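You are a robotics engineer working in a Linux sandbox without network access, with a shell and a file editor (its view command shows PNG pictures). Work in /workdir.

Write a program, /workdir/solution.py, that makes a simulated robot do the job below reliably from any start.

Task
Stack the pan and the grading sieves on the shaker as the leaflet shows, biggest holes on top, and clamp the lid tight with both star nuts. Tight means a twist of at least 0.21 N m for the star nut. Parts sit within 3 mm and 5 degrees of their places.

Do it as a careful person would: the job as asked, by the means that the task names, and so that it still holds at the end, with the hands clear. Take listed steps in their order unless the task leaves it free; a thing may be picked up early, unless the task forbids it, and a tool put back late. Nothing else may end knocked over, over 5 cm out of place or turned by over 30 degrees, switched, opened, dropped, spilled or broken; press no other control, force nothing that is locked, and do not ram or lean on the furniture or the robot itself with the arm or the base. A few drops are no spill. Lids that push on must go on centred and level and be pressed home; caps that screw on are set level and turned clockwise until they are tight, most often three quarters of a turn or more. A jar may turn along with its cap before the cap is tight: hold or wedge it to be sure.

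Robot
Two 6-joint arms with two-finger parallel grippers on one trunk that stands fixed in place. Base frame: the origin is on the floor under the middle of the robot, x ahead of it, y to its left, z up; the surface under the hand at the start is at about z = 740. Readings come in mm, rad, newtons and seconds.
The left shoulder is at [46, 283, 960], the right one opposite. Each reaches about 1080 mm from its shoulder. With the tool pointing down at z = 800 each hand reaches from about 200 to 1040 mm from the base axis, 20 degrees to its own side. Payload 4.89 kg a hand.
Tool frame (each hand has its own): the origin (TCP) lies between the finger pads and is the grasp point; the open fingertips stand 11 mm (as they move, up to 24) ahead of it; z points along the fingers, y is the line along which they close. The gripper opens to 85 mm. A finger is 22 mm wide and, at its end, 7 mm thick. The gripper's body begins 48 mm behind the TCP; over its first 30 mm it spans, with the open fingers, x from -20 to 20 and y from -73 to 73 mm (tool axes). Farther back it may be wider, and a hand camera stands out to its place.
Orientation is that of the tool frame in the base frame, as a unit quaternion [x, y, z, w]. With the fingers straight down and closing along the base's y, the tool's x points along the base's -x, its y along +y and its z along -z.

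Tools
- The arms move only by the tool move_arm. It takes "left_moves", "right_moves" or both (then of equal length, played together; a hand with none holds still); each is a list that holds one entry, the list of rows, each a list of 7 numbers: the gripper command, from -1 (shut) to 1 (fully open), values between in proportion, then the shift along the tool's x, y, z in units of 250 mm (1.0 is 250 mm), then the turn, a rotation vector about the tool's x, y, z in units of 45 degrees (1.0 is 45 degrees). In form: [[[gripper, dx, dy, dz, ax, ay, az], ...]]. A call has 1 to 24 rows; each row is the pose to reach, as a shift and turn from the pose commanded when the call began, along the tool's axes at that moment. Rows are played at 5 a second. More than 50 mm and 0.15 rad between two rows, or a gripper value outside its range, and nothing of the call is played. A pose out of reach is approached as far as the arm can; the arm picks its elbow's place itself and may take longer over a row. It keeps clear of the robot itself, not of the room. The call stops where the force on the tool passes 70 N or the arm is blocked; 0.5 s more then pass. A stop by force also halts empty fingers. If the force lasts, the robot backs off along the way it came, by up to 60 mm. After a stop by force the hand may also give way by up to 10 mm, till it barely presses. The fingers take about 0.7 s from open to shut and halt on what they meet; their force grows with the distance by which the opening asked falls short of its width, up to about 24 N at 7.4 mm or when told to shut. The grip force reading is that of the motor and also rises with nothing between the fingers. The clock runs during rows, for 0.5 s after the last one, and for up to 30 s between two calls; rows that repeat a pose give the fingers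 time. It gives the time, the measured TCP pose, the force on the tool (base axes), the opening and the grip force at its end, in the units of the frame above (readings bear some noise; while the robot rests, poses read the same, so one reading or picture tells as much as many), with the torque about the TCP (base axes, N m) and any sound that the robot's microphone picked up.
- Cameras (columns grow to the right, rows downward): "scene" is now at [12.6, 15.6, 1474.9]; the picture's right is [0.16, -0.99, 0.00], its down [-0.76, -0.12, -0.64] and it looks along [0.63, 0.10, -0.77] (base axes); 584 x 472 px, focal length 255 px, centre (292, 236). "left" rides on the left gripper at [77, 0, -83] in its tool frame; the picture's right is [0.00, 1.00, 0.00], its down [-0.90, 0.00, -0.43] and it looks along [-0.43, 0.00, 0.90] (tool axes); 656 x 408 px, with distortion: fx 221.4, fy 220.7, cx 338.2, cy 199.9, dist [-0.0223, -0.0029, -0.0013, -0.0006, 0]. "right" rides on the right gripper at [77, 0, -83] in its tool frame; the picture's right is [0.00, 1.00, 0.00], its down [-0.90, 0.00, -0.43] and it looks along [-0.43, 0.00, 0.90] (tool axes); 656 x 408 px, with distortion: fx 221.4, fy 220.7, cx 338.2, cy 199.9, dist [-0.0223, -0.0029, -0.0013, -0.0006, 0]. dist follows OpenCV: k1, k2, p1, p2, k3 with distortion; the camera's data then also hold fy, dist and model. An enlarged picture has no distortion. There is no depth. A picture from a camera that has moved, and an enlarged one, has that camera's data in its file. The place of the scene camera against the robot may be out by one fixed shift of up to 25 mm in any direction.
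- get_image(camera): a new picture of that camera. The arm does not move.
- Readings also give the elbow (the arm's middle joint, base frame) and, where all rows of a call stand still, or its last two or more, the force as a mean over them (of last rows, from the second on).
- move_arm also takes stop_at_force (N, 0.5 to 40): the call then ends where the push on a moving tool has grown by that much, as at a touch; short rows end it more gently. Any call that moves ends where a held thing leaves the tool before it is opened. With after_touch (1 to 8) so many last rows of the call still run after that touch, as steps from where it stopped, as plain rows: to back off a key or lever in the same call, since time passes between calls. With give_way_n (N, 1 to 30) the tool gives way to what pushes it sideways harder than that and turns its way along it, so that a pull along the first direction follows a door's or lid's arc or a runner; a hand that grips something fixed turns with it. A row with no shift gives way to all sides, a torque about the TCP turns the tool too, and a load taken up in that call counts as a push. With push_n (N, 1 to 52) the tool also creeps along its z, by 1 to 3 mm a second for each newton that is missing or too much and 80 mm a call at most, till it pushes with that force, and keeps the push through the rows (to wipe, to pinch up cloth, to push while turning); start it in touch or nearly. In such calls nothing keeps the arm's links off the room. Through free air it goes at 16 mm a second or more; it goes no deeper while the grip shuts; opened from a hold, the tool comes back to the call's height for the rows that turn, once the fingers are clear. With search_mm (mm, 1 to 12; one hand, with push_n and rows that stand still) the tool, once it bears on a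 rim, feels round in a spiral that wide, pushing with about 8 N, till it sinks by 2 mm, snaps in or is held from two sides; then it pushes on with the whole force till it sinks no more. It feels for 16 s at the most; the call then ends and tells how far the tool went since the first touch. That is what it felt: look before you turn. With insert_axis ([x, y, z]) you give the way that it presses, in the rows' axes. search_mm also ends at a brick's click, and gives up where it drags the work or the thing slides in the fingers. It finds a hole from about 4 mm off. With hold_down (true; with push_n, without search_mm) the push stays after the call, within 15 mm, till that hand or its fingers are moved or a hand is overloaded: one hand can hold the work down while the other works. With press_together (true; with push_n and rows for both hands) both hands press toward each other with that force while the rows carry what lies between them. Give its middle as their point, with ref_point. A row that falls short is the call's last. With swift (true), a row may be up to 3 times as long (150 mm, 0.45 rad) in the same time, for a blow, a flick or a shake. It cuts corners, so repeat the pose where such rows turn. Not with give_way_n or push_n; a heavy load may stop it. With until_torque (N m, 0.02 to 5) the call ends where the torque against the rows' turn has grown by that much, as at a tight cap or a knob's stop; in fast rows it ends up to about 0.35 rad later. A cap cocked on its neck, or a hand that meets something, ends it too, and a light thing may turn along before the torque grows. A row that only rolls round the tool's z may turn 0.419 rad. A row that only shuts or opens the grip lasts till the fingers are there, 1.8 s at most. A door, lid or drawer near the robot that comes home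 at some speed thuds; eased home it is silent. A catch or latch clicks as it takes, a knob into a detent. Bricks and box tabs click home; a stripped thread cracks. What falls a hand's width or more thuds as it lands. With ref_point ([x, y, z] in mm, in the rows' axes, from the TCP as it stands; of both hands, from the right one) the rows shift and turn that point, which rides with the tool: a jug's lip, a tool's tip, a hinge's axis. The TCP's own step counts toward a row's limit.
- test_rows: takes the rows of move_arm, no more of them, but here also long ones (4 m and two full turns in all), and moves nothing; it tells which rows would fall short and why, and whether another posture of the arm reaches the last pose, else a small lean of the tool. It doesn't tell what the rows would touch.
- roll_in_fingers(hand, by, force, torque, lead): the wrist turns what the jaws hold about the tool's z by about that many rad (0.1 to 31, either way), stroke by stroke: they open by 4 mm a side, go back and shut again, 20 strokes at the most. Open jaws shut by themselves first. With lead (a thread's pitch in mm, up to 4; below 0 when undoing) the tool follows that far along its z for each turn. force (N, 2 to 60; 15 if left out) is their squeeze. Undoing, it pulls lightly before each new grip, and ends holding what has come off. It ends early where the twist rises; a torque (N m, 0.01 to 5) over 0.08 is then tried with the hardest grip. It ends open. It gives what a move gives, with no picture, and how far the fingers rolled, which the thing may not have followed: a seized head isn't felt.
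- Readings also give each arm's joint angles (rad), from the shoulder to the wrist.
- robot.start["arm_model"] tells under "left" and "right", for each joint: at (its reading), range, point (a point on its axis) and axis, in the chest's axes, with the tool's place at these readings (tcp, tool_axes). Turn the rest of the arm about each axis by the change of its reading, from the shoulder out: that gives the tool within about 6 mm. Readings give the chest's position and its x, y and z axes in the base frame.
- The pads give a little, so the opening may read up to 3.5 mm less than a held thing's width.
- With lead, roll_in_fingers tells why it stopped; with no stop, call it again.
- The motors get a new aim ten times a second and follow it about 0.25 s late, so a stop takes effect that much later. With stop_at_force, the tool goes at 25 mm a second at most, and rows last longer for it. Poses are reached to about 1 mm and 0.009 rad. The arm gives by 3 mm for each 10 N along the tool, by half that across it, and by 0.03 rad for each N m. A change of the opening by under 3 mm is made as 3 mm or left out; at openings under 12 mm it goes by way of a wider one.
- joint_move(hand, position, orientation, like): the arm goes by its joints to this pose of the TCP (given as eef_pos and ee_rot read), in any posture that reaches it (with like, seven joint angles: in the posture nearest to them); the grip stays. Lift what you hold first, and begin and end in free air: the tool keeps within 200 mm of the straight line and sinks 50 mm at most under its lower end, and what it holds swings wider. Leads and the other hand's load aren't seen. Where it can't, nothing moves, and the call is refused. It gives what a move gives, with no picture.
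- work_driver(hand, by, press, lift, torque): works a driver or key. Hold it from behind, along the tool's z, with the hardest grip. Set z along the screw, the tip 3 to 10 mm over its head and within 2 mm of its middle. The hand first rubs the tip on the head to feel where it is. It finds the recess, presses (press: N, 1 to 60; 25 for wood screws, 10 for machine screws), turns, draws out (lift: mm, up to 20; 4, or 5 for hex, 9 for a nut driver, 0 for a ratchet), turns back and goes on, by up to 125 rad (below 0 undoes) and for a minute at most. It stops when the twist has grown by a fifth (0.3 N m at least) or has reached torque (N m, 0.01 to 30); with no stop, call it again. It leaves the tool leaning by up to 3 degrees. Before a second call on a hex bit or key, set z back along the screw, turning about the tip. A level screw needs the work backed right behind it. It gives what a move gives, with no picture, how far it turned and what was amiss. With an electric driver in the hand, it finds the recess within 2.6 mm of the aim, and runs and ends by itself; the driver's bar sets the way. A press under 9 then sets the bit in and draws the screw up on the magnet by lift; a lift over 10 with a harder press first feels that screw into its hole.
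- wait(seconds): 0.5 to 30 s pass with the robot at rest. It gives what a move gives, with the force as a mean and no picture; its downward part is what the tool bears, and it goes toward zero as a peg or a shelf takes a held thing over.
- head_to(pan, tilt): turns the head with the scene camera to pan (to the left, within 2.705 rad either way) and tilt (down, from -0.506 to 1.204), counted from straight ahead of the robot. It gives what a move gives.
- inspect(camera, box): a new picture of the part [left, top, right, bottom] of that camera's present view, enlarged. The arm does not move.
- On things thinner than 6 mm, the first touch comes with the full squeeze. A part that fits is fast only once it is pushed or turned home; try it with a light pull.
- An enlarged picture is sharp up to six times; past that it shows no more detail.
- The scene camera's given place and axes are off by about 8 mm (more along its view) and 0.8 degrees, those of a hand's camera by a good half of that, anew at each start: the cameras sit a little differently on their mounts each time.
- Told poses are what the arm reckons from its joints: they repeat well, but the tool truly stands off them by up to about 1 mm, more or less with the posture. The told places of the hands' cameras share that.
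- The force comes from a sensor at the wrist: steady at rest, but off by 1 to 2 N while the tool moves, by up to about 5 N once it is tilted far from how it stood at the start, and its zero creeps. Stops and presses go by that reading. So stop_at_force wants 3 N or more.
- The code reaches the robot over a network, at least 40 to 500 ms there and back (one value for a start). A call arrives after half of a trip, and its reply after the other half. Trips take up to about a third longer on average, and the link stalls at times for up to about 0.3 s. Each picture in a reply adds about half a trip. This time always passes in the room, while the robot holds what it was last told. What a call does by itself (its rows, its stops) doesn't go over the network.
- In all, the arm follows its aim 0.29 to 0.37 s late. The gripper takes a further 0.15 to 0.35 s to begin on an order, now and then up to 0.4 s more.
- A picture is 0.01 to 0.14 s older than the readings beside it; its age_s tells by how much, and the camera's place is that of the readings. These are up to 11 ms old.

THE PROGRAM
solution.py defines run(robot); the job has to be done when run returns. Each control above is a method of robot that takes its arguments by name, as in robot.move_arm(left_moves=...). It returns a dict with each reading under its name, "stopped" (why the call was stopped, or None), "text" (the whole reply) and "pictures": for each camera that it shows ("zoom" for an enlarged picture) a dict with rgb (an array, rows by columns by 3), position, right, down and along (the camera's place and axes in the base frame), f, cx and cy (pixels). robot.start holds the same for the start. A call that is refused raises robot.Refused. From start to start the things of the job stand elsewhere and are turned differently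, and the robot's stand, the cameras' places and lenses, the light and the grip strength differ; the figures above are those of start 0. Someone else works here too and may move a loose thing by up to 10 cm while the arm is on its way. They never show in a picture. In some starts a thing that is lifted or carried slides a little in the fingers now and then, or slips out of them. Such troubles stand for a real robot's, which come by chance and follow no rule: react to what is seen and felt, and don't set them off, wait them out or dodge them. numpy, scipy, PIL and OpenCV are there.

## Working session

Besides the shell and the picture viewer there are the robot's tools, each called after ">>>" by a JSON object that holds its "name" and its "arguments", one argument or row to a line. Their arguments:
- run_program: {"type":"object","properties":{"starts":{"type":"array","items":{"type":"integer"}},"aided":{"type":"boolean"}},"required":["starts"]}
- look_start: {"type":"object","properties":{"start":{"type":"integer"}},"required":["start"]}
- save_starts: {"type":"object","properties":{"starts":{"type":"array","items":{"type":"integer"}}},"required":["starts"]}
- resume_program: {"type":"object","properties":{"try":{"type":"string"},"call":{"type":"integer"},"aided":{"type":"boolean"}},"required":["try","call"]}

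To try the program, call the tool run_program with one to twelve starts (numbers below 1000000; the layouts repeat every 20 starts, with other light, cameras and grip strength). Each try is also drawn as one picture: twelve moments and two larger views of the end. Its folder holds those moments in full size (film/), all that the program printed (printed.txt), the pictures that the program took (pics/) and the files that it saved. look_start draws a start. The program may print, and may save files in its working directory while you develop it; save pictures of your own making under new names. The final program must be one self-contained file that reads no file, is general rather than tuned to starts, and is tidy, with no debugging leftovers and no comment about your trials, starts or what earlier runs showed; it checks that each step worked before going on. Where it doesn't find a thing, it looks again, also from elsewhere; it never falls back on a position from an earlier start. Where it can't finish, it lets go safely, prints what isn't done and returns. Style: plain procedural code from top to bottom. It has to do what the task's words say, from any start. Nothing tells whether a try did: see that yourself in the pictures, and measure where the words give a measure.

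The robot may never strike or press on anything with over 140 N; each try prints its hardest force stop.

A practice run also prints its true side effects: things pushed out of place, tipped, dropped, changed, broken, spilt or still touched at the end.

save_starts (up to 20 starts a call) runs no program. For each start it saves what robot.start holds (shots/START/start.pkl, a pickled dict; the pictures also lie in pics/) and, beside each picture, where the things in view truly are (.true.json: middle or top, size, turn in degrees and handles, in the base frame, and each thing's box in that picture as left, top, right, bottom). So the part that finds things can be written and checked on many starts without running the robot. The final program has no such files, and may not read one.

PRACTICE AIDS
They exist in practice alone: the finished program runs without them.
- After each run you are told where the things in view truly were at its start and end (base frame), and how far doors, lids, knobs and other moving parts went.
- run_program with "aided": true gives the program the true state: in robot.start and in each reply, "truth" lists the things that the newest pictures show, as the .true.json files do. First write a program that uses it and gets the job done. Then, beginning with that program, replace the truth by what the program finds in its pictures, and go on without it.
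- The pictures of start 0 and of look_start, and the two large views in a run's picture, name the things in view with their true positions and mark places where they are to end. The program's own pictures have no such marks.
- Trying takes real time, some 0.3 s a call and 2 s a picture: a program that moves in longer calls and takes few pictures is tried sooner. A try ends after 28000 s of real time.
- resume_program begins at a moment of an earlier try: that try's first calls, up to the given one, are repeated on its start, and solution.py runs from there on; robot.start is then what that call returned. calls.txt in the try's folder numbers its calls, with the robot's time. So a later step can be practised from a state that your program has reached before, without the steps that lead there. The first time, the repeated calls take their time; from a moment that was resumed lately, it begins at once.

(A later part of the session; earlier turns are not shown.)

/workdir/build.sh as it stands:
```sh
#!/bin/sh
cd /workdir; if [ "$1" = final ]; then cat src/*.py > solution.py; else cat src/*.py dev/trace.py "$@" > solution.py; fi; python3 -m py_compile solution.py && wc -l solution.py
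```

```bash
cd /workdir && cat src/60_look.py
```

```text
# ---------------------------------------------------------------- looking

def take_picture(job, camera, lens, points=None, border=0):
    """A camera's whole picture, or its part around some points enlarged, with a border in mm."""
    if points is not None:
        pixels, size = project(lens, points), np.array(lens["rgb"].shape[1::-1])
        pad = border * pixels_per_mm(lens, points.mean(0))
        low, high = np.clip(pixels.min(0) - pad, 0, size), np.clip(pixels.max(0) + pad, 0, size)
        if (high - low).min() > 20:
            return job["robot"].inspect(camera=camera, box=[*low.tolist(), *high.tolist()])["pictures"]["zoom"]
    return job["robot"].get_image(camera=camera)["pictures"][camera]


def scene_view(job, points=None, border=0):
    picture = take_picture(job, "scene", job["scene"], points, border)
    return make_view(picture, pose(job["scene shift"]) @ told_camera(picture))


def hand_view(job, arm, points=None, border=0):
    hand = job[arm]
    lens = dict(hand["lens"], camera=tool_of(job, arm) @ hand["mount"] @ hand["correction"])
    picture = take_picture(job, arm, lens, points, border)
    told = pose(-hand["bias"]) @ told_camera(picture)
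    return dict(make_view(picture, told @ hand["correction"]), told=told,
                tool=told @ np.linalg.inv(hand["mount"]), width=job["now"][arm + "_width"])


def close_up(job, arm, name, frame, border=12):
    """An enlarged view of a thing that lies at about this pose."""
    return hand_view(job, arm, placed(frame, outline_of(name, np.array([1.0, 0, 200]))[:, 0]), border)


def go_to_see(job, arm, target, distance, lean, yaw):
    """Point a hand's camera at a target, leaning in from the arm's side, and more so if need be."""
    out = unit((target - shoulder_of(arm)) * (1, 1, 0))
    eye = job[arm]["mount"][:3, 3]
    for more in range(0, 40, 6):
        turn = np.cross(out, (0, 0, 1)) * (lean + more) * DEG
        tool = (spun(pose(target, turn), np.arctan2(out[1], out[0]) + yaw * DEG) @ DOWN
                @ pose(-eye - distance * np.array([-0.2, 0, 0.98])))
        if clearance(job, arm, tool, 30) > 1.5 * MARGIN and posture(arm, tool)["spare"] > 10:
            return travel(job, arm, tool, 30)
    return False


# ---------------------------------------------------------------- the shaker and the cameras' mounts
# Views of the seat ring: distance, lean and yaw in degrees, and whether to picture the table too.

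RING_VIEWS = ((400, 20, 0, False), (220, 45, -30, False), (260, 30, -100, False),
              (350, -5, -30, True), (260, 30, 70, False), (360, 0, 150, True))


def find_shaker(job):
    """Rough place of the shaker from the head's camera, which is turned about if it does not show."""
    pan, tilt = job["now"]["head pan, tilt"]
    for turn in (0, 0.5, -0.5):
        if turn:
            job["now"] = job["robot"].head_to(pan=pan + turn, tilt=tilt)
            job["scene"] = scene_view(job)
        spots = spot(job["scene"], "shaker", (700, 0, TABLE_Z), 600)
        if spots and spots[0][0] > 0.15:
            job["shaker"] = pose(spots[0][1] + (0, 0, DECK_HEIGHT))
            return
    raise RuntimeError("the shaker is not in sight")


def ring_edges(job, view):
    """Points on the seat ring with their edges and normals in a view, or None if it does not show."""
    spots = spot(view, "shaker", job["shaker"][:3, 3] - (0, 0, DECK_HEIGHT), 66)
    if not spots:
        return None
    guess = pose(spots[0][1] + (0, 0, DECK_HEIGHT))
    ring, quality = fit_thing(view, "shaker", guess, (2, 2, 10, 0.015, 0.015, 0.01), line_of_sight(view, guess))
    if quality < 0.55:
        return None
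    shown = unhidden(view, outline_of("shaker", relative(ring, view["camera"])[:3, 3]), ring)
    pixels, normals = drawn(view, shown, ring)
    edges, found = nearest_edges(view, pixels, normals, 2.5)
    return {"view": view, "ring": ring, "points": shown[found, 0], "edges": edges[found], "normals": normals[found]}


def deck_yaw(views, middle):
    """The turn at which the deck's four sides lie best on edges of the views."""
    sides = np.stack([rectangle(np.add(DECK_HALF, more), -1, 100) for more in np.arange(-3, 3.1, 0.25)])
    best = 0.0
    for reach, count, blur in ((90 * DEG, 121, 3.0), (2 * DEG, 81, 1.5)):
        yaws, score = best + np.linspace(-reach, reach, count), 0
        for view in views:
            pixels, normals = drawn(view, sides.reshape(-1, 2, 3), spun(pose(middle), yaws))
            field = sample(edge_field(view, blur), pixels)
            match = edge_match(field, normals) * np.sqrt(field[..., 2])
            score += match.reshape(count, len(sides), 4, -1).mean(3).max(1).sum(1)
        best = yaws[score.argmax()]
    return best


def calibrate(job, arm):
    """Find how the hand's camera sits and where the shaker stands, from views of the seat ring."""
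    hand, sights, overviews = job[arm], [], []
    for distance, lean, yaw, overview in RING_VIEWS:
        if go_to_see(job, arm, job["shaker"][:3, 3], distance, lean, ARMS[arm] * yaw):
            sight = ring_edges(job, close_up(job, arm, "shaker", job["shaker"], 35 if sights else 60))
            if sight:
                sights.append(dict(sight, tool=tool_of(job, arm)))
                job["shaker"][:2, 3] = sight["ring"][:2, 3]
            if overview:
                overviews.append(hand_view(job, arm))
    if len(sights) < 3:
        raise RuntimeError(f"the {arm} hand cannot see the shaker's seat")

    tools, told = np.stack([s["tool"] for s in sights]), np.stack([s["view"]["told"] for s in sights])

    def told_misfit(x):
        gaps = placed(tools, [x[:3]])[:, 0] + x[3:] - told[:, :3, 3]
        return np.concatenate([gaps.ravel(), 0.15 * x[3:]])

    eye, hand["bias"] = least_squares(told_misfit, np.zeros(6)).x.reshape(2, 3)
    hand["mount"] = pose(eye, Rotation.from_matrix(relative(tools, told)[:, :3, :3]).mean().as_rotvec())

    def ring_misfit(x):
        gaps = [x[:3] * 0.1, x[3:6] * 60]
        for sight in sights:
            view = sight["view"]
            view["camera"] = pose(-hand["bias"]) @ view["told"] @ pose(x[:3], x[3:6])
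            across = ((project(view, sight["points"] + x[6:]) - sight["edges"]) * sight["normals"]).sum(1)
            gaps.append(across / pixels_per_mm(view, x[6:]))
        return np.concatenate(gaps)

    x = least_squares(ring_misfit, np.concatenate([np.zeros(6), job["shaker"][:3, 3]]),
                      x_scale=np.repeat((1, 0.003, 1), 3), loss="soft_l1", f_scale=0.5).x
    hand["correction"] = pose(x[:3], x[3:6])
    hand["shaker"] = spun(pose(x[6:]), deck_yaw([sight["view"] for sight in sights], x[6:]))
    job["shaker"] = hand["shaker"].copy()
    for view in overviews:
        view["camera"] = pose(-hand["bias"]) @ view["told"] @ hand["correction"]
    return overviews


# ---------------------------------------------------------------- finding the parts

def table_under(job, place):
    return np.array([place[0], place[1], job["shaker"][2, 3] - DECK_HEIGHT])


def on_stack(job, frame):
    place = relative(job["shaker"], frame)[:3, 3]
    return length(place[:2]) < 45 and place[2] > -20


def assign(job, sightings, least):
    """Give each thing the best of its sightings (score, name, place) that is free; gives their names.

    Big things choose before the nuts, and things that lie where they lay before those that do not.
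    """
    things = job["things"]

    def rank(sighting):
        score, name, place = sighting
        stays = name in things and length(place - things[name][:3, 3]) < 25
        return score + 0.3 * stays + 2 * (name not in NUTS)

    open_names = {name for _, name, _ in sightings}
    taken = {name: frame[:3, 3] for name, frame in things.items()
             if name not in open_names and name not in job["done"]}
    seen = []
    for score, name, place in sorted(sightings, key=rank, reverse=True):
        crowded = any(length((place - at)[:2]) < (28 if other in NUTS else 55) for other, at in taken.items())
        if score > least and name not in seen and not crowded:
            things[name] = spun(pose(place), yaw_of(things.get(name, pose())))
            taken[name] = place
            seen.append(name)
    for name in open_names.intersection(things).difference(seen):
        if any(length(things[name][:3, 3] - at) < 25 for at in taken.values()):
            del things[name]
    return seen


def sightings_in(job, views, names, middle, reach):
    return [(score * (1.2 if "tool" in view else 1), name, place) for view in views for name in names
            for score, place in spot(view, name, middle, reach)
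            if "nut" in name or np.abs(relative(job["shaker"], pose(place))[:2, 3]).max() > 80]


def scene_views(job):
    """Enlarged views of the table to the left and to the right of the shaker, with both arms parked."""
    for arm in ARMS:
        park(job, arm)
    middle = table_under(job, job["shaker"][:3, 3])
    return [scene_view(job, middle[None] + (-80, side * 250, 0), 330) for side in (1, -1)]


def survey(job):
    """Locate the shaker with both hands and note where the parts lie."""
    find_shaker(job)
    rough = job["shaker"][:3, 3].copy()
    scenes = scene_views(job)
    overviews = calibrate(job, "left") + calibrate(job, "right")
    job["scene shift"] = (job["shaker"][:3, 3] - rough) * (1, 1, 0)
    for view in scenes + [job["scene"]]:
        view["camera"] = pose(job["scene shift"]) @ view["camera"]
    middle = table_under(job, job["shaker"][:3, 3] - (40, 0, 0))
    assign(job, sightings_in(job, scenes, PARTS, middle, 540) + sightings_in(job, overviews, PARTS, middle, 330), 0.3)
    job["first places"] = np.array([frame[:3, 3] for frame in job["things"].values()] + [middle])


def fit_toppled(view, foot):
    """Pose of a nut that lies on its side or upside down near the level pose foot, and the fit's quality."""
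    turns = [(np.pi / 2, yaw * DEG) for yaw in range(0, 360, 15)] + [(np.pi, 0)]
    shifts = pose([(x, y, 0) for x in range(-14, 15, 2) for y in range(-14, 15, 2) if x * x + y * y < 220])
    field, ranked = edge_field(view, max(1.5, round(0.8 * pixels_per_mm(view, foot[:3, 3]), 1))), []
    for frame in [resting(spun(foot, yaw), tilt, spin * DEG) for tilt, yaw in turns for spin in (0, 20, 40)]:
        pixels, normals = drawn(view, nut_contour(relative(frame, view["camera"])[:3, 3]), shifts @ frame)
        score = edge_match(sample(field, pixels), normals).mean(1)
        ranked.append((score.max(), shifts[score.argmax()] @ frame))
    fits = []
    for _, frame in sorted(ranked, key=lambda entry: -entry[0])[:4]:
        for spread in ((1.5, 1.5, 2, 0.2, 0.2, 0.2), (0.5, 0.5, 2, 0.05, 0.05, 0.05)):
            pivot = line_of_sight(view, frame @ pose((0, 0, STAR_MIDDLE)))
            frame, quality = fit_thing(view, "toppled nut", frame, spread, pivot)
        fits.append((frame, quality * (tilt_of(frame) > 50 * DEG)))
    frame, quality = max(fits, key=lambda fit: fit[1])
    floats, sight = (footing(NUTS[0], frame) - foot)[2, 3], line_of_sight(view, frame)[:3, 2]
    return pose(-sight * floats / sight[2] * (abs(floats) < 7)) @ frame, quality


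def fit_lying(view, name, guess):
    """Pose of a thing that was spotted at guess: as guessed if that fits, else at any height and lean."""
    if name == "lid":
        turned = spun(guess, np.arange(0, 180, 2) * DEG)
        pixels, normals = drawn(view, rectangle(BAR_HALF, BAR_TOP, 4), turned)
        guess = turned[edge_match(sample(edge_field(view, 5), pixels), normals).mean(1).argmax()]
    spin = 0.3 if name in NUTS else 0.06
    best = fit_thing(view, name, guess, (3, 3, 0.7, 0.005, 0.005, spin))
    for lift, wide in ((0, (5, 5, 12, 0.12, 0.12, spin)), (15, (8, 8, 20, 0.3, 0.3, 0.3))):
        if best[1] < 0.7:
            frame = pose(lift * line_of_sight(view, guess)[:3, 2]) @ guess
            for spread in (wide, (1, 1, 3, 0.04, 0.04, 0.04)):
                frame, quality = fit_thing(view, name, frame, spread, line_of_sight(view, frame @ pose((0, 0, 20))))
            edge_on = tilt_of(relative(frame, line_of_sight(view, frame))) > 62 * DEG
            if quality > best[1] + 0.12 and tilt_of(frame) < 50 * DEG and not edge_on:
                best = frame, quality
    if name in NUTS:
        frame, quality = fit_toppled(view, guess)
        if quality > min(best[1] + 0.1, 0.68 if tilt_of(frame) > 150 * DEG else 1):
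            best = frame, quality
    return best


def guesses_for(job, view, name, middle, reach):
    """Where a view seems to show a thing, on the table or on top of something: (score, pose), best first."""
    table, last = table_under(job, middle), footing(name, job["things"].get(name, pose()))
    stack = DECK_HEIGHT + STACK_STEP * min(len(job["done"]), len(STACK) - 1) + DISC_TOP
    guesses = [(0.5, last)] if last[2, 3] > table[2] + 5 else []
    for height in (0, DECK_HEIGHT if name in NUTS else SIEVE_HEIGHT, stack):
        for score, place in spot(view, "toppled nut" if name in NUTS else name, table + (0, 0, height), reach):
            if not height:
                guesses.append((score + 0.3 * (length(place - last[:3, 3]) < 25), pose(place)))
            elif block_gaps(job, place, name, place[2] - 12) < (12 if name in NUTS else 45):
                guesses.append((0.7 * score, pose(place)))
    return sorted([guess for guess in guesses if has_room(job, name, guess[1])], key=lambda guess: -guess[0])


def has_room(job, name, frame):
    """No thing lies inside the shaker or the stack, and no nut where the other one is."""
    place, things = footing(name, frame)[:3, 3], job["things"]
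    twins = [footing(other, things[other]) for other in things if {name, other} == set(NUTS)]
    built = {**job, "things": {other: things[other] for other in job["done"]}, "fetching at": place[0]}
    return block_gaps(built, place) > -11 and all(length(twin[:3, 3] - place) > 22 for twin in twins)


def locate(job, arm, name, middle, reach):
    """Enlarge what may be the thing until its outline fits, and note its neighbours; tells whether it did."""
    things, view = job["things"], hand_view(job, arm)
    for score, guess in guesses_for(job, view, name, middle, reach)[:4]:
        frame, quality = fit_lying(close_up(job, arm, name, guess, 45 if name == "lid" else 20), name, guess)
        if (quality > 0.6 - 0.16 * min(score, 1) and has_room(job, name, frame)
                and (PARTS[name] is not SIEVE or on_stack(job, frame) or ring_name(view, frame[:3, 3]) == name)):
            things[name] = frame
            near = {other: at[:3, 3] for other, at in things.items()
                    if other != name and other not in job["done"] and length((at - frame)[:3, 3]) < 220}
            assign(job, [(score, other, place) for other, at in near.items()
                         for score, place in spot(view, other, table_under(job, at), 135)], 0.4)
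            return True
    return False


def look_over(job, name, target):
    """Look for a thing from high over a place, with the hand of that side if it gets there."""
    for arm in sorted(ARMS, key=lambda arm: ARMS[arm] * (job["shaker"][1, 3] - target[1])):
        if go_to_see(job, arm, target, 400, 0, ARMS[arm] * 140):
            return locate(job, arm, name, target, 400)
    return False


def search(job, name, last=None):
    """Look for a missing thing around its last place, where the head sees something like it, then all over."""
    middle = table_under(job, job["shaker"][:3, 3])
    if last is not None and look_over(job, name, table_under(job, last)):
        return
    hints = sightings_in(job, scene_views(job), ["toppled nut" if name in NUTS else name], middle, 700)
    targets = [place for score, _, place in sorted(hints, key=lambda hint: -hint[0])
               if score > 0.25 and has_room(job, name, pose(place))][:2]
    targets += [middle + (ahead, side * aside, 0) for side in (1, -1)
                for ahead, aside in ((-220, 130), (70, 120), (0, 380))]
    if not any(look_over(job, name, target) for target in targets):
        job["things"].pop(name, None)
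        raise RuntimeError(f"the {name} cannot be found")
```

```bash
cd /workdir && cat src/70_handle.py src/75_stack.py
```

```text
# ---------------------------------------------------------------- picking and placing

def seats_of(job, arm, name):
    """The poses in which a part may be put on."""
    shaker, turns = job[arm]["shaker"], np.pi / 2 + np.linspace(0, 2 * np.pi, PARTS[name]["spins"], endpoint=False)
    if name in STACK:
        return spun(raised(shaker, STACK_STEP * STACK.index(name)), turns)
    taken = [np.sign(relative(shaker, job["things"][nut])[1, 3]) for nut in NUTS if nut in job["done"]]
    return np.concatenate([spun(raised(post_tip(shaker, post), -NUT_LEAD_IN), turns)
                           for post, side in POSTS.items() if side not in taken])


def way_in(job, name, seats):
    """A part comes in level from the shaker's front, since the posts stand close on both sides."""
    over = raised(seats, PARTS[name]["engages"] + (22 if PARTS[name] is SIEVE else 14))
    return pose(-job["shaker"][:3, 0] * (60 if name in NUTS else 125)) @ over, over


def strain(job, arm, tools, name, bottom):
    """Cost of handling a part whose underside is at bottom: it grows near obstacles and at full stretch."""
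    gaps = clearance(job, arm, tools, PARTS[name]["opening"], without=name, floor=bottom + 10)
    cost = 200 * ramp(gaps, 5, 0) + 70 * ramp(gaps, 15, 0) ** 2 + 25 * ramp(gaps, 35, 0)
    return np.where(gaps > 0, cost + 35 * ramp(posture(arm, tools)["spare"], 60, 0) ** 2, np.inf)


def best_seat(job, arm, name, in_hand, start):
    """The seat that is easiest to reach with a part held so, and its cost, for each station in start."""
    seats = seats_of(job, arm, name)
    tools = np.stack([*np.linspace(*way_in(job, name, seats), 8), seats]) @ np.linalg.inv(in_hand)
    costs = strain(job, arm, tools, name, seats[0, 2, 3]).max(0)
    if name in NUTS:
        costs[(tilt_of(tools[0] @ DOWN) > 10 * DEG) | (np.abs(posture(arm, tools[-1])["roll"]) > 155 * DEG)] = np.inf
    costs = costs + rows_between(start[..., None, :], station_of(arm, tools[0]))
    return seats[costs.argmin(-1)], costs.min(-1)


def leaned(pads, lean):
    """The tool pose that has its pads at the pose pads, leaned about the line along which they close."""
    return pads @ pose(turn=(0, lean, 0)) @ pose((0, 0, -PAD_DEPTH))


def lifting_strain(job, arm, tools, name, bottom):
    return strain(job, arm, np.stack([raised(tools, height) for height in (0, 35, 70)]), name, bottom).max(0)


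def effort(job, arm, tools):
    """Cost of getting to grasps, the more so where they have failed before."""
    stations = station_of(arm, tools)
    way = rows_between(station_of(arm, raised(tool_of(job, arm), -70)), stations)
    failed = sum(rows_between(station_of(arm, miss), stations) < 1.2 for miss in job["misses"])
    return 1.2 * way + 12 * job[arm]["parked"] + 150 * failed


def righting_grasp(job, name):
    """A toppled nut is taken across its star, with the hand leaned toward its top as far as there is room."""
    frame = job["things"][name]
    foot, choices = footing(name, frame), [(np.inf, None, None)]
    turned = spun(foot, np.arctan2(frame[1, 2], frame[0, 2]) + np.arange(24) * 15 * DEG) @ DOWN
    for lean in np.array([1, -1, 0.8, -0.8, 0.5, -0.5, 0.25, -0.25, 0]) * LEAN_LIMIT:
        tools = leaned(raised(turned, max(star_height(tilt_of(frame)), 10 + 7 * np.sin(abs(lean)))), lean)
        in_hand = DOWN @ relative(tools, frame)
        for arm in ARMS:
            cost = lifting_strain(job, arm, tools, name, foot[2, 3]) + effort(job, arm, tools) + 150 * tilt_of(in_hand)
            cost[np.abs(in_hand[:, 1, 2]) > 0.2] = np.inf
            choices.append((cost.min(), arm, tools[cost.argmin()]))
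    return min(choices, key=lambda choice: choice[0])


def best_grasp(job, name):
    """Cost, arm and tool pose of the best way to take a thing: upright and fit for its seat if that can be."""
    part, frame = PARTS[name], job["things"][name]
    if toppled(name, frame):
        return righting_grasp(job, name)
    turned = spun(frame, np.linspace(0, 2 * np.pi, part["spins"], endpoint=False))
    choices = [(np.inf, None, None)]
    for lean in np.array([0, 8, -8, 15, -15, 23, -23, 32, -32, 42, -42]) * DEG:
        for flip in (0, np.pi) if part is SIEVE else (0,):
            grip = leaned(spun(raised(pose(part["grip"]), 9 * np.sin(abs(lean)) - PAD_DEPTH), flip) @ DOWN, lean)
            tools = turned @ grip
            for arm in ARMS:
                cost = lifting_strain(job, arm, tools, name, frame[2, 3])
                if np.isfinite(cost).any():
                    cost += np.minimum(best_seat(job, arm, name, np.linalg.inv(grip), station_of(arm, tools))[1], 350)
                    cost += effort(job, arm, tools) + (40 + 60 * abs(lean)) * (lean != 0)
                    choices.append((cost.min(), arm, tools[cost.argmin()]))
        if min(choice[0] for choice in choices) < 90:
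            break
    return min(choices, key=lambda choice: choice[0])


def holds(job, arm):
    low, high = PARTS[job[arm]["held"]["name"]]["widths"]
    return low < job["now"][arm + "_width"] < high and "left the tool" not in (job["now"]["stopped"] or "")


def let_go(job, arm, rise=50):
    """Open the fingers, note where the part was left and draw the hand off it."""
    held, tool = job[arm]["held"], tool_of(job, arm)
    part = PARTS[held["name"]]
    job["things"][held["name"]], job[arm]["held"] = tool @ held["pose"], None
    set_fingers(job, arm, part["opening"] - 4)
    draw_up(job, arm, rise)


def draw_up(job, arm, rise):
    """Raise the tool; at the end of its reach it leans toward the shoulder as it goes."""
    tool = raised(tool_of(job, arm), rise)
    straight(job, arm, within_reach(arm, tool))


def within_reach(arm, tool):
    """The tool pose, leaned toward the arm's shoulder as far as it takes to reach it."""
    axis = unit(np.cross(tool[:3, 3] - shoulder_of(arm), (0, 0, 1)))
    tools = pose(tool[:3, 3], np.outer(np.arange(30) * DEG, axis)) @ pose(-tool[:3, 3]) @ tool
    return tools[(posture(arm, tools)["spare"] > 3).argmax()]


def pick(job, name):
    """Take a thing up, looking again until it lies where the hand is; gives the arm that holds it."""
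    if name not in job["things"]:
        search(job, name)
    for _ in range(12):
        last = footing(name, job["things"][name])[:3, 3]
        job["fetching at"] = last[0]
        _, arm, grasp = best_grasp(job, name)
        if arm is None:
            search(job, name, last)
        elif not (travel(job, arm, raised(grasp, 70), PARTS[name]["opening"]) and locate(job, arm, name, last, 135)):
            job["misses"].append(grasp)
            search(job, name, last)
        else:
            _, best_arm, grasp = best_grasp(job, name)
            if best_arm == arm:
                off = station_of(arm, raised(grasp, 70)) - station_of(arm, tool_of(job, arm))
                if length(off[:3]) < 30 and length(off[3:]) < 35 * DEG:
                    if take(job, arm, name, grasp):
                        return arm
                    job["misses"].append(grasp)
    raise RuntimeError(f"no hand can take the {name} where it lies")


def take(job, arm, name, grasp):
    """Go down gently around a thing, shut the fingers and lift it; tells whether it came along."""
    if not (straight(job, arm, raised(grasp, 38 if name == "lid" else 30))
            and straight(job, arm, grasp, step=5, stop_at_force=5)):
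        if length(relative(tool_of(job, arm), grasp)[:3, 3]) > 4:
            straight(job, arm, raised(grasp, 70))
            return False
    set_fingers(job, arm, 0)
    job[arm]["held"] = {"name": name, "pose": relative(grasp, job["things"].pop(name))}
    if not holds(job, arm):
        let_go(job, arm, 70)
        return False
    straight(job, arm, raised(grasp, 70), step=20)
    return True


def check_hold(job, arm):
    """Measure how the part sits in the fingers now; tells whether it is still there."""
    held = job[arm]["held"]
    if not holds(job, arm):
        return False
    view = close_up(job, arm, held["name"], tool_of(job, arm) @ held["pose"])
    fits = []
    for scale in (1, 2.5):
        spread = np.multiply(PARTS[held["name"]]["slides"], scale)
        fits.append(fit_thing(view, held["name"], view["tool"] @ held["pose"], spread, view["tool"] @ pose((0, 0, 15))))
        if fits[-1][1] > 0.65:
            break
    frame, quality = max(fits, key=lambda fit: fit[1])
    if quality > 0.4:
        held["pose"] = relative(view["tool"], frame)
    return quality > 0.4


def tool_for(job, arm, frame):
    """The tool pose that brings the held part to a pose."""
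    return frame @ np.linalg.inv(job[arm]["held"]["pose"])


def height_over(job, arm, frame):
    return (tool_of(job, arm) @ job[arm]["held"]["pose"])[2, 3] - frame[2, 3]


def rest_pose(held):
    """How a held part is stood on the table, and the tool pose from which it can be taken on from there.

    A toppled nut is turned toward upright by quarter turns, as far as the hand can lean.
    """
    askew = tilt_of(DOWN @ held["pose"])
    if held["name"] not in NUTS or askew <= LEAN_LIMIT:
        return pose(), np.linalg.inv(held["pose"])
    quarters = np.ceil((askew - LEAN_LIMIT - 12 * DEG) / (np.pi / 2))
    rests = resting(pose(), max(quarters * np.pi / 2, askew - LEAN_LIMIT), np.arange(360) * DEG)
    tools = rests @ np.linalg.inv(held["pose"])
    best = (tilt_of(tools @ DOWN) + 3 * np.abs(tools[:, 2, 1])).argmin()
    again = leaned(raised(DOWN, STAR_RADIUS), LEAN_LIMIT) if quarters == 1 else tools[best]
    return rests[best], again


def set_aside(job, arm):
    """Put the held part down on a free spot among the parts' first places that both hands reach."""
    held, first = job[arm]["held"], job["first places"]
    name, (rest, again) = held["name"], rest_pose(held)
    spots = (first[:, None] + np.linspace(0, 0.5, 4)[:, None, None, None] * (first - first[:, None])).reshape(-1, 3)
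    spots[:, 2] = table = job[arm]["shaker"][2, 3] - DECK_HEIGHT
    room = block_gaps(job, spots, floor=table + 5) - max(block[0] + block[2] for block in PARTS[name]["blocks"])
    far = np.max([length((spots - shoulder_of(side))[:, :2]) for side in ARMS], 0)
    merit = (np.minimum(room, 70) - 0.5 * np.maximum(far - 780, 0) - 0.03 * length(spots - tool_of(job, arm)[:3, 3])
             - 0.2 * np.maximum(spots[:, 0] - job["shaker"][0, 3] + 120, 0))
    for index in [index for index in np.argsort(-merit) if room[index] > 15][:80]:
        feet = spun(pose(spots[index]), np.arange(24) * 15 * DEG)
        tools = tool_for(job, arm, feet @ rest)
        cost = np.maximum(*(lifting_strain(job, arm, poses, name, table) for poses in (tools, feet @ again)))
        cost += rows_between(station_of(arm, tool_of(job, arm)), station_of(arm, tools))
        frame = feet[cost.argmin()] @ rest
        if np.isfinite(cost.min()) and travel(job, arm, tool_for(job, arm, raised(frame, 70))):
            if not toppled(name, DOWN @ held["pose"]):
                check_hold(job, arm)
            if straight(job, arm, tool_for(job, arm, raised(frame, 15))):
                straight(job, arm, tool_for(job, arm, raised(frame, -2)), step=3, stop_at_force=4)
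            if holds(job, arm):
                let_go(job, arm, 70)
            return
        if not holds(job, arm):
            return
    raise RuntimeError(f"there is no free spot for the {name}")


def aim_at_post(job, arm, seat):
    """A nut's seat, moved to where the camera now sees the post's tip."""
    tip = raised(seat, NUT_LEAD_IN)
    found, quality = fit_thing(close_up(job, arm, "post", tip, 16), "post", tip, (0.8, 0.8, 0, 0, 0, 0))
    return raised(found, -NUT_LEAD_IN) if quality > 0.6 and length((found - tip)[:3, 3]) < 2.5 else seat


def lower_in(job, arm, name, seat):
    """Lower the held part into its seat; tells whether it went home.

    Pressing on a part that catches would rock the stack, so it is lifted and tried a little to one side.
    """
    over = way_in(job, name, seat)[1]
    if not (straight(job, arm, tool_for(job, arm, over), step=30) and check_hold(job, arm)):
        return False
    for tries, (x, y) in enumerate(AIMS):
        aim = pose((x, y, 0)) @ seat
        ready = raised(aim, PARTS[name]["engages"] + 4)
        if not straight(job, arm, tool_for(job, arm, ready), step=5, stop_at_force=5):
            break
        straight(job, arm, tool_for(job, arm, raised(aim, -1)), step=1.2, stop_at_force=3)
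        check_hold(job, arm)
        if not holds(job, arm):
            return False
        if height_over(job, arm, seat) < 1.8 + 0.12 * tries:
            return True
        straight(job, arm, raised(tool_of(job, arm), -height_over(job, arm, ready)), step=5)
    straight(job, arm, raised(tool_of(job, arm), -height_over(job, arm, over)), step=10)
    return False


def put_down(job, arm):
    """Set the held part aside, or find where it fell if it has slipped out."""
    name = job[arm]["held"]["name"]
    if holds(job, arm):
        set_aside(job, arm)
    if job[arm]["held"]:
        let_go(job, arm, 60)
        below = table_under(job, job["things"][name][:3, 3])
        job["things"][name] = pose(below)
        if not locate(job, arm, name, below, 400):
            search(job, name, below)


def bring_in(job, name):
    """Fetch a part and lower it in; gives the arm and the seat in which it holds the part, or None for that."""
    arm = pick(job, name)
    seat, cost = best_seat(job, arm, name, job[arm]["held"]["pose"], station_of(arm, tool_of(job, arm)))
    if (np.isfinite(cost) and holds(job, arm)
            and travel(job, arm, tool_for(job, arm, way_in(job, name, seat)[0])) and check_hold(job, arm)):
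        if name in NUTS:
            seat = aim_at_post(job, arm, seat)
        if lower_in(job, arm, name, seat):
            return arm, seat
    put_down(job, arm)
    return arm, None


# ---------------------------------------------------------------- the stack

def free_nuts(job):
    """A nut that the finished stack would shut in is moved to a free spot beforehand."""
    for name in NUTS:
        if name in job["things"]:
            job["fetching at"] = job["things"][name][0, 3]
            later = dict(job, things={name: job["things"][name], "lid": seats_of(job, "left", "lid")[0]})
            if best_grasp(later, name)[0] > best_grasp(job, name)[0] + 100:
                put_down(job, pick(job, name))


def sits_right(job, arm, name):
    """Look at the stack's top part from where the hand is and, if it seems wrong, from elsewhere."""
    seat, fits = seats_of(job, arm, name)[0], []
    for yaw in (None, 0, -100):
        if yaw is not None:
            go_to_see(job, arm, raised(seat, 30)[:3, 3], 260, 10, ARMS[arm] * yaw)
        elif length(relative(seat, tool_of(job, arm))[:2, 3]) > 70:
            continue
        view = close_up(job, arm, name, job["things"][name], 20)
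        for spread in ((1.5, 1.5, 2.5, 0.04, 0.04, 0.04), (7, 7, 7, 0.15, 0.15, 0.1)):
            fits.append(fit_thing(view, name, job["things"][name], spread))
            if fits[-1][1] > 0.7:
                break
        job["things"][name], quality = max(fits, key=lambda fit: fit[1])
        off = relative(seat, job["things"][name])
        if quality > 0.45 and length(off[:2, 3]) < 2.7 and abs(off[2, 3]) < 2.7 and tilt_of(off) < 2 * DEG:
            return True
        fits = [(frame, quality - 0.15) for frame, quality in fits]
    return False


def stack_up(job):
    """Put on part after part. Whatever does not sit right is taken off again, down to a part that does."""
    done = job["done"]
    for _ in range(4 * len(STACK)):
        name = STACK[len(done)]
        arm, seat = bring_in(job, name)
        if seat is not None:
            let_go(job, arm, 45)
        for _ in range(2 * len(STACK)):
            if on_stack(job, job["things"][name]):
                done.append(name)
            if not done or sits_right(job, arm, done[-1]):
                break
            name = done.pop()
            arm = pick(job, name)
            put_down(job, arm)
        if len(done) == len(STACK):
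            return
    raise RuntimeError(f"the {STACK[len(done)]} does not go into its place")
```

```bash
cd /workdir && cat src/80_nuts.py src/90_run.py; cat dev/x_drop.py dev/x_slips.py dev/trace.py
```

```text
# ---------------------------------------------------------------- the star nuts

STROKE = 300 * DEG


def roll_rows(angle, width, lead=0.0, rest=0):
    """Rows that roll the tool about its z, clockwise from above, advancing by lead for each turn."""
    angles = np.linspace(0, angle, int(abs(angle) / ROW_ROLL) + 2)[1:]
    rows = np.zeros((len(angles), 7))
    rows[:, 0], rows[:, 3], rows[:, 6] = width / 42.5 - 1, angles / (2 * np.pi) * lead / 250, angles / (45 * DEG)
    return np.vstack([rows] + rest * [rows[-1]])


def roll_of(job, arm):
    return posture(arm, tool_of(job, arm))["roll"]


def nut_grip(job, arm, name):
    """The upright tool pose around a nut on its post, with the wrist rolled as it is now."""
    return spun(pose(job["things"][name][:3, 3] + NUT["grip"]), yaw_of(tool_of(job, arm) @ DOWN)) @ DOWN


def regrip(job, arm, name):
    """Open, wind the wrist back and shut on the nut again; gives the torque read with open fingers."""
    back = roll_rows(-STROKE / 2 - roll_of(job, arm), NUT["opening"], rest=1)
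    send_rows(job, arm, np.vstack([roll_rows(0, NUT["opening"]), back]))
    off = (nut_grip(job, arm, name) - tool_of(job, arm))[:3, 3]
    if length(off * (1, 1, 0.5)) > 1.2:
        straight(job, arm, nut_grip(job, arm, name))
    zero = job["now"][arm + "_ft_torque"][2]
    set_fingers(job, arm, 0)
    if not NUT["widths"][0] < job["now"][arm + "_width"] < NUT["widths"][1]:
        raise RuntimeError(f"the {name} is not on its post")
    return zero


def turn_nut(job, arm, name, angle, **options):
    """Turn the gripped nut down its thread; tells whether it went all the way."""
    before = roll_of(job, arm)
    whole = send_rows(job, arm, roll_rows(angle, 0, THREAD_PITCH, rest=2), **options)
    job["things"][name] = raised(job["things"][name], (before - roll_of(job, arm)) / (2 * np.pi) * THREAD_PITCH)
    return whole


def start_thread(job, arm, name):
    """Turn the nut under a light push until a light pull no longer lifts it."""
    seat, pull = job["things"][name], np.outer((0.5, 1, 1), (0, 0, -4))
    for _ in range(4):
        job["things"][name] = seat
        regrip(job, arm, name)
        turn_nut(job, arm, name, STROKE, push_n=3)
        before = tool_of(job, arm)
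        send(job, arm, pose(pull), 0)
        rise = (tool_of(job, arm) - before)[2, 3]
        send(job, arm, pose(-pull), 0)
        if rise < 2:
            return
    raise RuntimeError(f"the {name}'s thread does not take")


def run_down(job, arm, name, lowest):
    """Spin the nut down until it is snug or its underside is at the height lowest."""
    for _ in range(12):
        angle = (job["things"][name][2, 3] - lowest) / THREAD_PITCH * 2 * np.pi
        if angle < 0.5:
            return
        regrip(job, arm, name)
        if not turn_nut(job, arm, name, min(angle, STROKE), until_torque=SNUG):
            return


def tighten(job, arm, name):
    """Turn the nut on step by step, reading the twist at rest; gives the highest twist that it held.

    The fingers ride over the lobes of a tight nut, so that the twist rises and falls.
    """
    place, twists = job["things"][name], []
    for _ in range(6):
        zero = regrip(job, arm, name)
        for _ in range(30):
            step = 0.8 if len(twists) > 2 and max(twists[-3:]) < 0.6 * SNUG else 0.2
            if roll_of(job, arm) + step > STROKE / 2:
                break
            turn_nut(job, arm, name, step)
            twists.append(job["now"][arm + "_ft_torque"][2] - zero)
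            if twists[-1] >= TIGHTEN_TO or sum(twist > TIGHT + 0.03 for twist in twists) > 11:
                job["things"][name] = place
                return max(twists)
    return max(twists)


def leave_nut(job, arm, name):
    """Take the hand off a nut and look how far over the lid's bar it stands; gives that gap."""
    set_fingers(job, arm, NUT["opening"])
    draw_up(job, arm, 45)
    guess = job["things"][name]
    frame, quality = fit_thing(close_up(job, arm, name, guess), name, guess, (0.6, 0.6, 4, 0.01, 0.01, 0.3))
    if quality > 0.5:
        job["things"][name] = raised(guess, (frame - guess)[2, 3])
    return job["things"][name][2, 3] - bar_height(job, arm)


def go_to_nut(job, arm, name):
    """Put the open fingers around a nut on its post, with the wrist wound back."""
    grip = nut_grip(job, arm, name)
    grip = spun(grip, -STROKE / 2 - posture(arm, grip)["roll"])
    if not (travel(job, arm, within_reach(arm, raised(grip, 45)), NUT["opening"])
            and straight(job, arm, within_reach(arm, raised(grip, 22)))
            and straight(job, arm, grip, step=5, stop_at_force=8)):
        raise RuntimeError(f"the hand cannot get to the {name} on its post")


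def bar_height(job, arm):
    return job[arm]["shaker"][2, 3] + STACK_STEP * STACK.index("lid") + BAR_TOP


def put_on_post(job, name):
    """Stand a nut on a free post, with the open fingers left around it; gives the arm."""
    for _ in range(14):
        arm, seat = bring_in(job, name)
        if seat is not None:
            job["things"][name], job[arm]["held"] = seat, None
            set_fingers(job, arm, NUT["opening"])
            straight(job, arm, nut_grip(job, arm, name))
            return arm
    raise RuntimeError(f"the {name} does not go onto its post")


def clamp(job):
    """Screw both nuts down. The first stops just short of the lid, as one nut alone would tip it."""
    arms = {}
    for name in NUTS:
        arm = arms[name] = put_on_post(job, name)
        start_thread(job, arm, name)
        job["done"].append(name)
        if name == NUTS[0]:
            run_down(job, arm, name, bar_height(job, arm) + 1.0)
        else:
            run_down(job, arm, name, bar_height(job, arm) - 1.0)
            tighten(job, arm, name)
        leave_nut(job, arm, name)
    for name in NUTS:
        go_to_nut(job, arms[name], name)
        twist = tighten(job, arms[name], name)
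        if leave_nut(job, arms[name], name) > 4:
            raise RuntimeError(f"the {name} sticks above the lid")
        job["twists"][name] = twist


# ---------------------------------------------------------------- the job

def new_job(robot):
    scene = robot.start["pictures"]["scene"]
    job = {"robot": robot, "now": robot.start, "scene": make_view(scene, told_camera(scene)),
           "scene shift": np.zeros(3), "things": {}, "fetching at": 0, "misses": [],
           "done": [], "twists": {}}
    for arm in ARMS:
        picture = robot.start["pictures"][arm]
        job[arm] = {"lens": make_view(picture, None), "mount": relative(tool_of(job, arm), told_camera(picture)),
                    "bias": np.zeros(3), "correction": pose(), "width": 85.0, "held": None, "parked": False}
    return job


def stand_clear(job):
    """Put down what is still held, open the fingers and take both hands away."""
    for arm in ARMS:
        if job[arm]["held"]:
            set_aside(job, arm)
        if job[arm]["width"] < 1:
            set_fingers(job, arm, NUT["opening"])
            draw_up(job, arm, 45)
        park(job, arm)


def run(robot):
    job = new_job(robot)
    try:
        survey(job)
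        free_nuts(job)
        stack_up(job)
        clamp(job)
    except (RuntimeError, robot.Refused) as trouble:
        print("Stopped:", trouble)
    try:
        if "shaker" in job:
            stand_clear(job)
    except (RuntimeError, robot.Refused) as trouble:
        print("The hands are not clear:", trouble)
    for name in PARTS:
        twist = job["twists"].get(name, 0)
        if name not in job["done"]:
            print(f"Not done: the {name} is not in its place.")
        elif name in NUTS:
            print(f"The {name} holds {twist:.2f} N m." if twist >= TIGHT else f"Not done: the {name} is not tight.")

# ======== practice only: opens the fingers in mid-carry to stand for a slip
_D = {"armed": False, "rng": None}
class _Skip(Exception): pass
_send_rows = send_rows
def send_rows(job, arm, rows, **options):
    if _D["armed"] and job[arm]["held"] and not options and length(rows[-1, 1:4]) * 250 > 80:
        _D["armed"] = False; name = job[arm]["held"]["name"]
        k = int(_D["rng"].integers(0, len(rows) - 1)); n = len(rows)
        rows = np.vstack([rows] + 4 * [rows[-1]])[:min(k + 3, 24)].copy(); rows[k:, 0] = (job["now"][arm + "_width"] + 22) / 42.5 - 1
        _send_rows(job, arm, rows); job["now"] = job["robot"].wait(seconds=1.0); _send_rows(job, arm, np.array([[-1.0, 0, 0, 0, 0, 0, 0]] * 2))
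        _out("DROP", name, k, n, job["now"][arm + "_eef_pos"])
        job["now"] = dict(job["now"], stopped="the held thing left the tool")
        if _D.get("skip") and any(t.get("tilt", 0) > 60 and "nut" not in t["name"] for t in _T["truth"]):
            job[arm]["held"] = None; raise _Skip()
        return False
    return _send_rows(job, arm, rows, **options)

_pick = pick
def pick(job, name):
    arm = _pick(job, name)
    if _D["rng"] is None: _D["rng"] = np.random.default_rng(int(job["shaker"][0, 3] * 1000) + 1); _D["n"] = {}
    kind = name in NUTS; upright = tilt_of(DOWN @ job[arm]["held"]["pose"]) < 0.2
    if upright and _D["n"].get(kind, 0) < (2 if kind else 3) and _D["rng"].random() < (0.9 if kind else 0.35):
        _D["armed"] = True; _D["n"][kind] = _D["n"].get(kind, 0) + 1
    return arm


# ======== development tracing
import json as _json, time as _time
np.set_printoptions(suppress=True, linewidth=220, precision=1)
_T = {"job": None, "depth": 0, "n": 0, "truth": [], "f": None}
def _out(*a):
    t = _T["job"]["now"]["time_s"] if _T["job"] else 0
    _T["f"].write("%6.1f #%d %s%s\n" % (t, _T["n"], " " * _T["depth"], " ".join(str(x) for x in a))); _T["f"].flush()
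def _s(x):
    if isinstance(x, np.ndarray) and x.shape == (4, 4):
        u = x if x[2, 2] > 0 else x @ DOWN
        return "<%s y%.1f t%.1f>" % (x[:3, 3], yaw_of(u) / DEG, tilt_of(u) / DEG)
    if isinstance(x, dict): return ""
    if isinstance(x, (tuple, list)): return "(" + " ".join(_s(y) for y in x[:9]) + ")"
    if isinstance(x, (float, np.floating)): return "%.2f" % x
    return str(x).replace("\n", "")[:260]
class _Log:
    def __init__(s, robot):
        s.r = robot; s.start = robot.start; s.Refused = robot.Refused; s.f = open('log.jsonl', 'w'); s.put('start', {}, robot.start)
    def put(s, name, kw, r):
        d = {k: v for k, v in r.items() if k != 'pictures'}
        s.f.write(_json.dumps(dict(n=_T["n"], name=name, kw=kw, r=d), default=lambda o: o.tolist() if hasattr(o, 'tolist') else str(o)) + '\n'); s.f.flush()
    def __getattr__(s, name):
        def call(**kw):
            r = getattr(s.r, name)(**kw); _T["n"] += 1; s.put(name, kw, r)
            _T["truth"] = r.get("truth") or []
            if r.get("stopped"): _out("! stopped", r["stopped"][:90])
            if "out of reach" in r["text"] or "search_mm" in kw: _out("! text", [l for l in r["text"].split("\n") if not l.startswith(('left_', 'right_', 'chest', 'head', 'time'))])
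            return r
        return call
def _near(frame):
    if not _T["truth"]: return ""
    t = min(_T["truth"], key=lambda t: np.linalg.norm(np.array(t['centre']) - frame[:3, 3] - [0, 0, 15]))
    return "TRUE %s %s y%s t%s" % (t['centre'][:2], t['foot_top_z'], t['yaw'], t['tilt'])
def _wrap(name, enter=False):
    f = globals()[name]
    def g(*a, **k):
        if enter: _out(">", name, _s(a)); _T["depth"] += 1
        t = _time.process_time(); quiet = _T.get("quiet"); _T["quiet"] = quiet or name == "fit_lying"
        try: r = f(*a, **k)
        finally: _T["depth"] -= enter; _T["quiet"] = quiet
        if name == "guesses_for": _out("guesses", [(round(float(s), 2), *g[:3, 3].astype(int).tolist()) for s, g in r[:5]]); return r
        if name == "locate": a = a[:3]
        more = ""
        if name == "new_job": _T["job"] = r
        job = _T["job"]
        if name == "fit_thing" and _T.get("quiet"): return r
        if name in ("fit_thing", "fit_lying"):
            more = _near(r[0]) if a[1] not in ("shaker", "post") else _s(a[2])
            import pickle; v = {k2: x for k2, x in a[0].items() if k2 not in ("edges", "colours", "rgb")}
            with open("fits.pkl", "ab") as fh: pickle.dump((_T["n"], v, a[1:], r), fh)
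            a = a[1:2]
        if name == "calibrate":
            h = job[a[1]]; more = "bias %s corr %s %s shaker %s" % (h["bias"], h["correction"][:3, 3], Rotation.from_matrix(h["correction"][:3, :3]).as_rotvec() * 1000, _s(h["shaker"]))
        if name == "survey": more = {k2: _s(v[:2, 3]) for k2, v in job["things"].items()}
        if name == "check_hold" and job[a[1]]["held"]: more = _s(job[a[1]]["held"]["pose"])
        if name in ("turn_nut", "take", "set_fingers"): n = job["now"]; more = "z %s F %s T %s w %s %s" % (n[a[1] + "_eef_pos"][2], n[a[1] + "_ft_force"], n[a[1] + "_ft_torque"][2], n[a[1] + "_width"], n[a[1] + "_finger_force"])
        if name == "assign": more = [(n_, round(float(max(s[0] for s in a[1] if s[1] == n_)), 2)) for n_ in {s[1] for s in a[1]}]; a = ()
        _out(name, _s(a), "->", _s(r), more, "cpu %.1f" % (_time.process_time() - t) if _time.process_time() - t > 1 else "")
        return r
    globals()[name] = g
for _n in ("survey", "bring_in", "search", "set_aside", "put_down", "free_nuts", "start_thread", "run_down", "tighten", "calibrate"): _wrap(_n, True)
for _n in ("new_job", "fit_thing", "fit_lying", "guesses_for", "ring_name", "best_grasp", "travel", "locate", "take", "check_hold", "height_over", "sits_right", "leave_nut", "turn_nut", "assign"): _wrap(_n)
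_run = run
def run(robot):
    _T["f"] = open("trace.txt", "w"); t = _time.time()
    _run(_Log(robot)); print("real %.0f s, cpu %.0f s" % (_time.time() - t, _time.process_time()))
```

```bash
cd /workdir && ./build.sh dev/x_drop.py dev/x_slips.py && cp -r src /tmp/src_018 && cat dev/drops.py dev/sum.py
```

```text
1593 solution.py
import json,glob,sys,re,numpy as np
for d in sorted(sum([glob.glob(f'/workdir/runs/{a}*') for a in sys.argv[1:]],[])):
    L=[json.loads(l) for l in open(d+'/log.jsonl')]; T=open(d+'/trace.txt').read(); out=[]
    sh=np.array(re.findall(r'shaker <\[ *([-\d.]+) +([-\d.]+)',T)[0],float)
    for m in re.finditer(r'#(\d+) +DROP ([a-z ]+) \d+ \d+ (\[.*?\])',T):
        n=int(m[1]); p=np.array(json.loads(m[3])); A=[t for t in L[n-3]['r']['truth'] if 'tilt' in t and 'leaf' not in t['name'] and 'tin' not in t['name']]; B=[t for t in L[min(n+2,len(L)-1)]['r']['truth'] if 'tilt' in t and 'leaf' not in t['name'] and 'tin' not in t['name']]
        new=[t for t in B if all(np.abs(np.subtract(t['centre'],a['centre'])).max()>2 for a in A)]
        out.append('#%d %s (%d,%d,%d) > %s'%(n,m[2][-3:],*(p[:2]-sh),p[2],' & '.join('%s(%d,%d,%d)t%d'%(t['name'][-3:],*(t['centre'][:2]-sh),t['centre'][2],t['tilt']) for t in new) if B else 'BLANK'))
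    print(d.split('/')[-1]+':','; '.join(out))
# one line per run: outcome from the last truth, and notable events from the trace
import json,glob,sys,re,numpy as np
for d in sorted(sum([glob.glob(f'/workdir/runs/{a}*') for a in sys.argv[1:]],[])):
    T=open(d+'/trace.txt').read().split('\n'); ev=[]; cur=''; hs=[]
    for l in T:
        m=re.search(r'#(\d+) +> bring_in \( (\w+)',l)
        if m: ev.append('| %s#%s'%(m[2][:3],m[1]))
        if '> search' in l: ev.append('SEARCH')
        if '> set_aside' in l: ev.append('aside')
        if 'left the tool' in l: ev.append('SLIP')
        if 'DROP' in l: ev.append('DROP')
        if re.search(r'sits_right.*False',l): ev.append('NOTRIGHT')
        if re.search(r'take \(.*False',l): ev.append('miss')
        if re.search(r'locate \(.*False',l): ev.append('gone')
        if re.search(r'travel \(.*False',l): ev.append('notravel')
        if re.search(r'check_hold \(.*False',l): ev.append('nohold')
        m=re.search(r'height_over.*-> ([-\d.]+)',l)
        if m and prev_hold: ev.append('%.1f'%float(m[1]))
        prev_hold='check_hold' in l
        m=re.search(r' (tighten|leave_nut).*-> ([-\d.]+)',l)
        if m: ev.append(m[1][0]+m[2])
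    print(d.split('/')[-1],*ev)
```

```bash
cd /workdir && ls runs | tail -3 && wc -l solution.py
```

```text
017_start5
017_start6
017_start8
1593 solution.py
```

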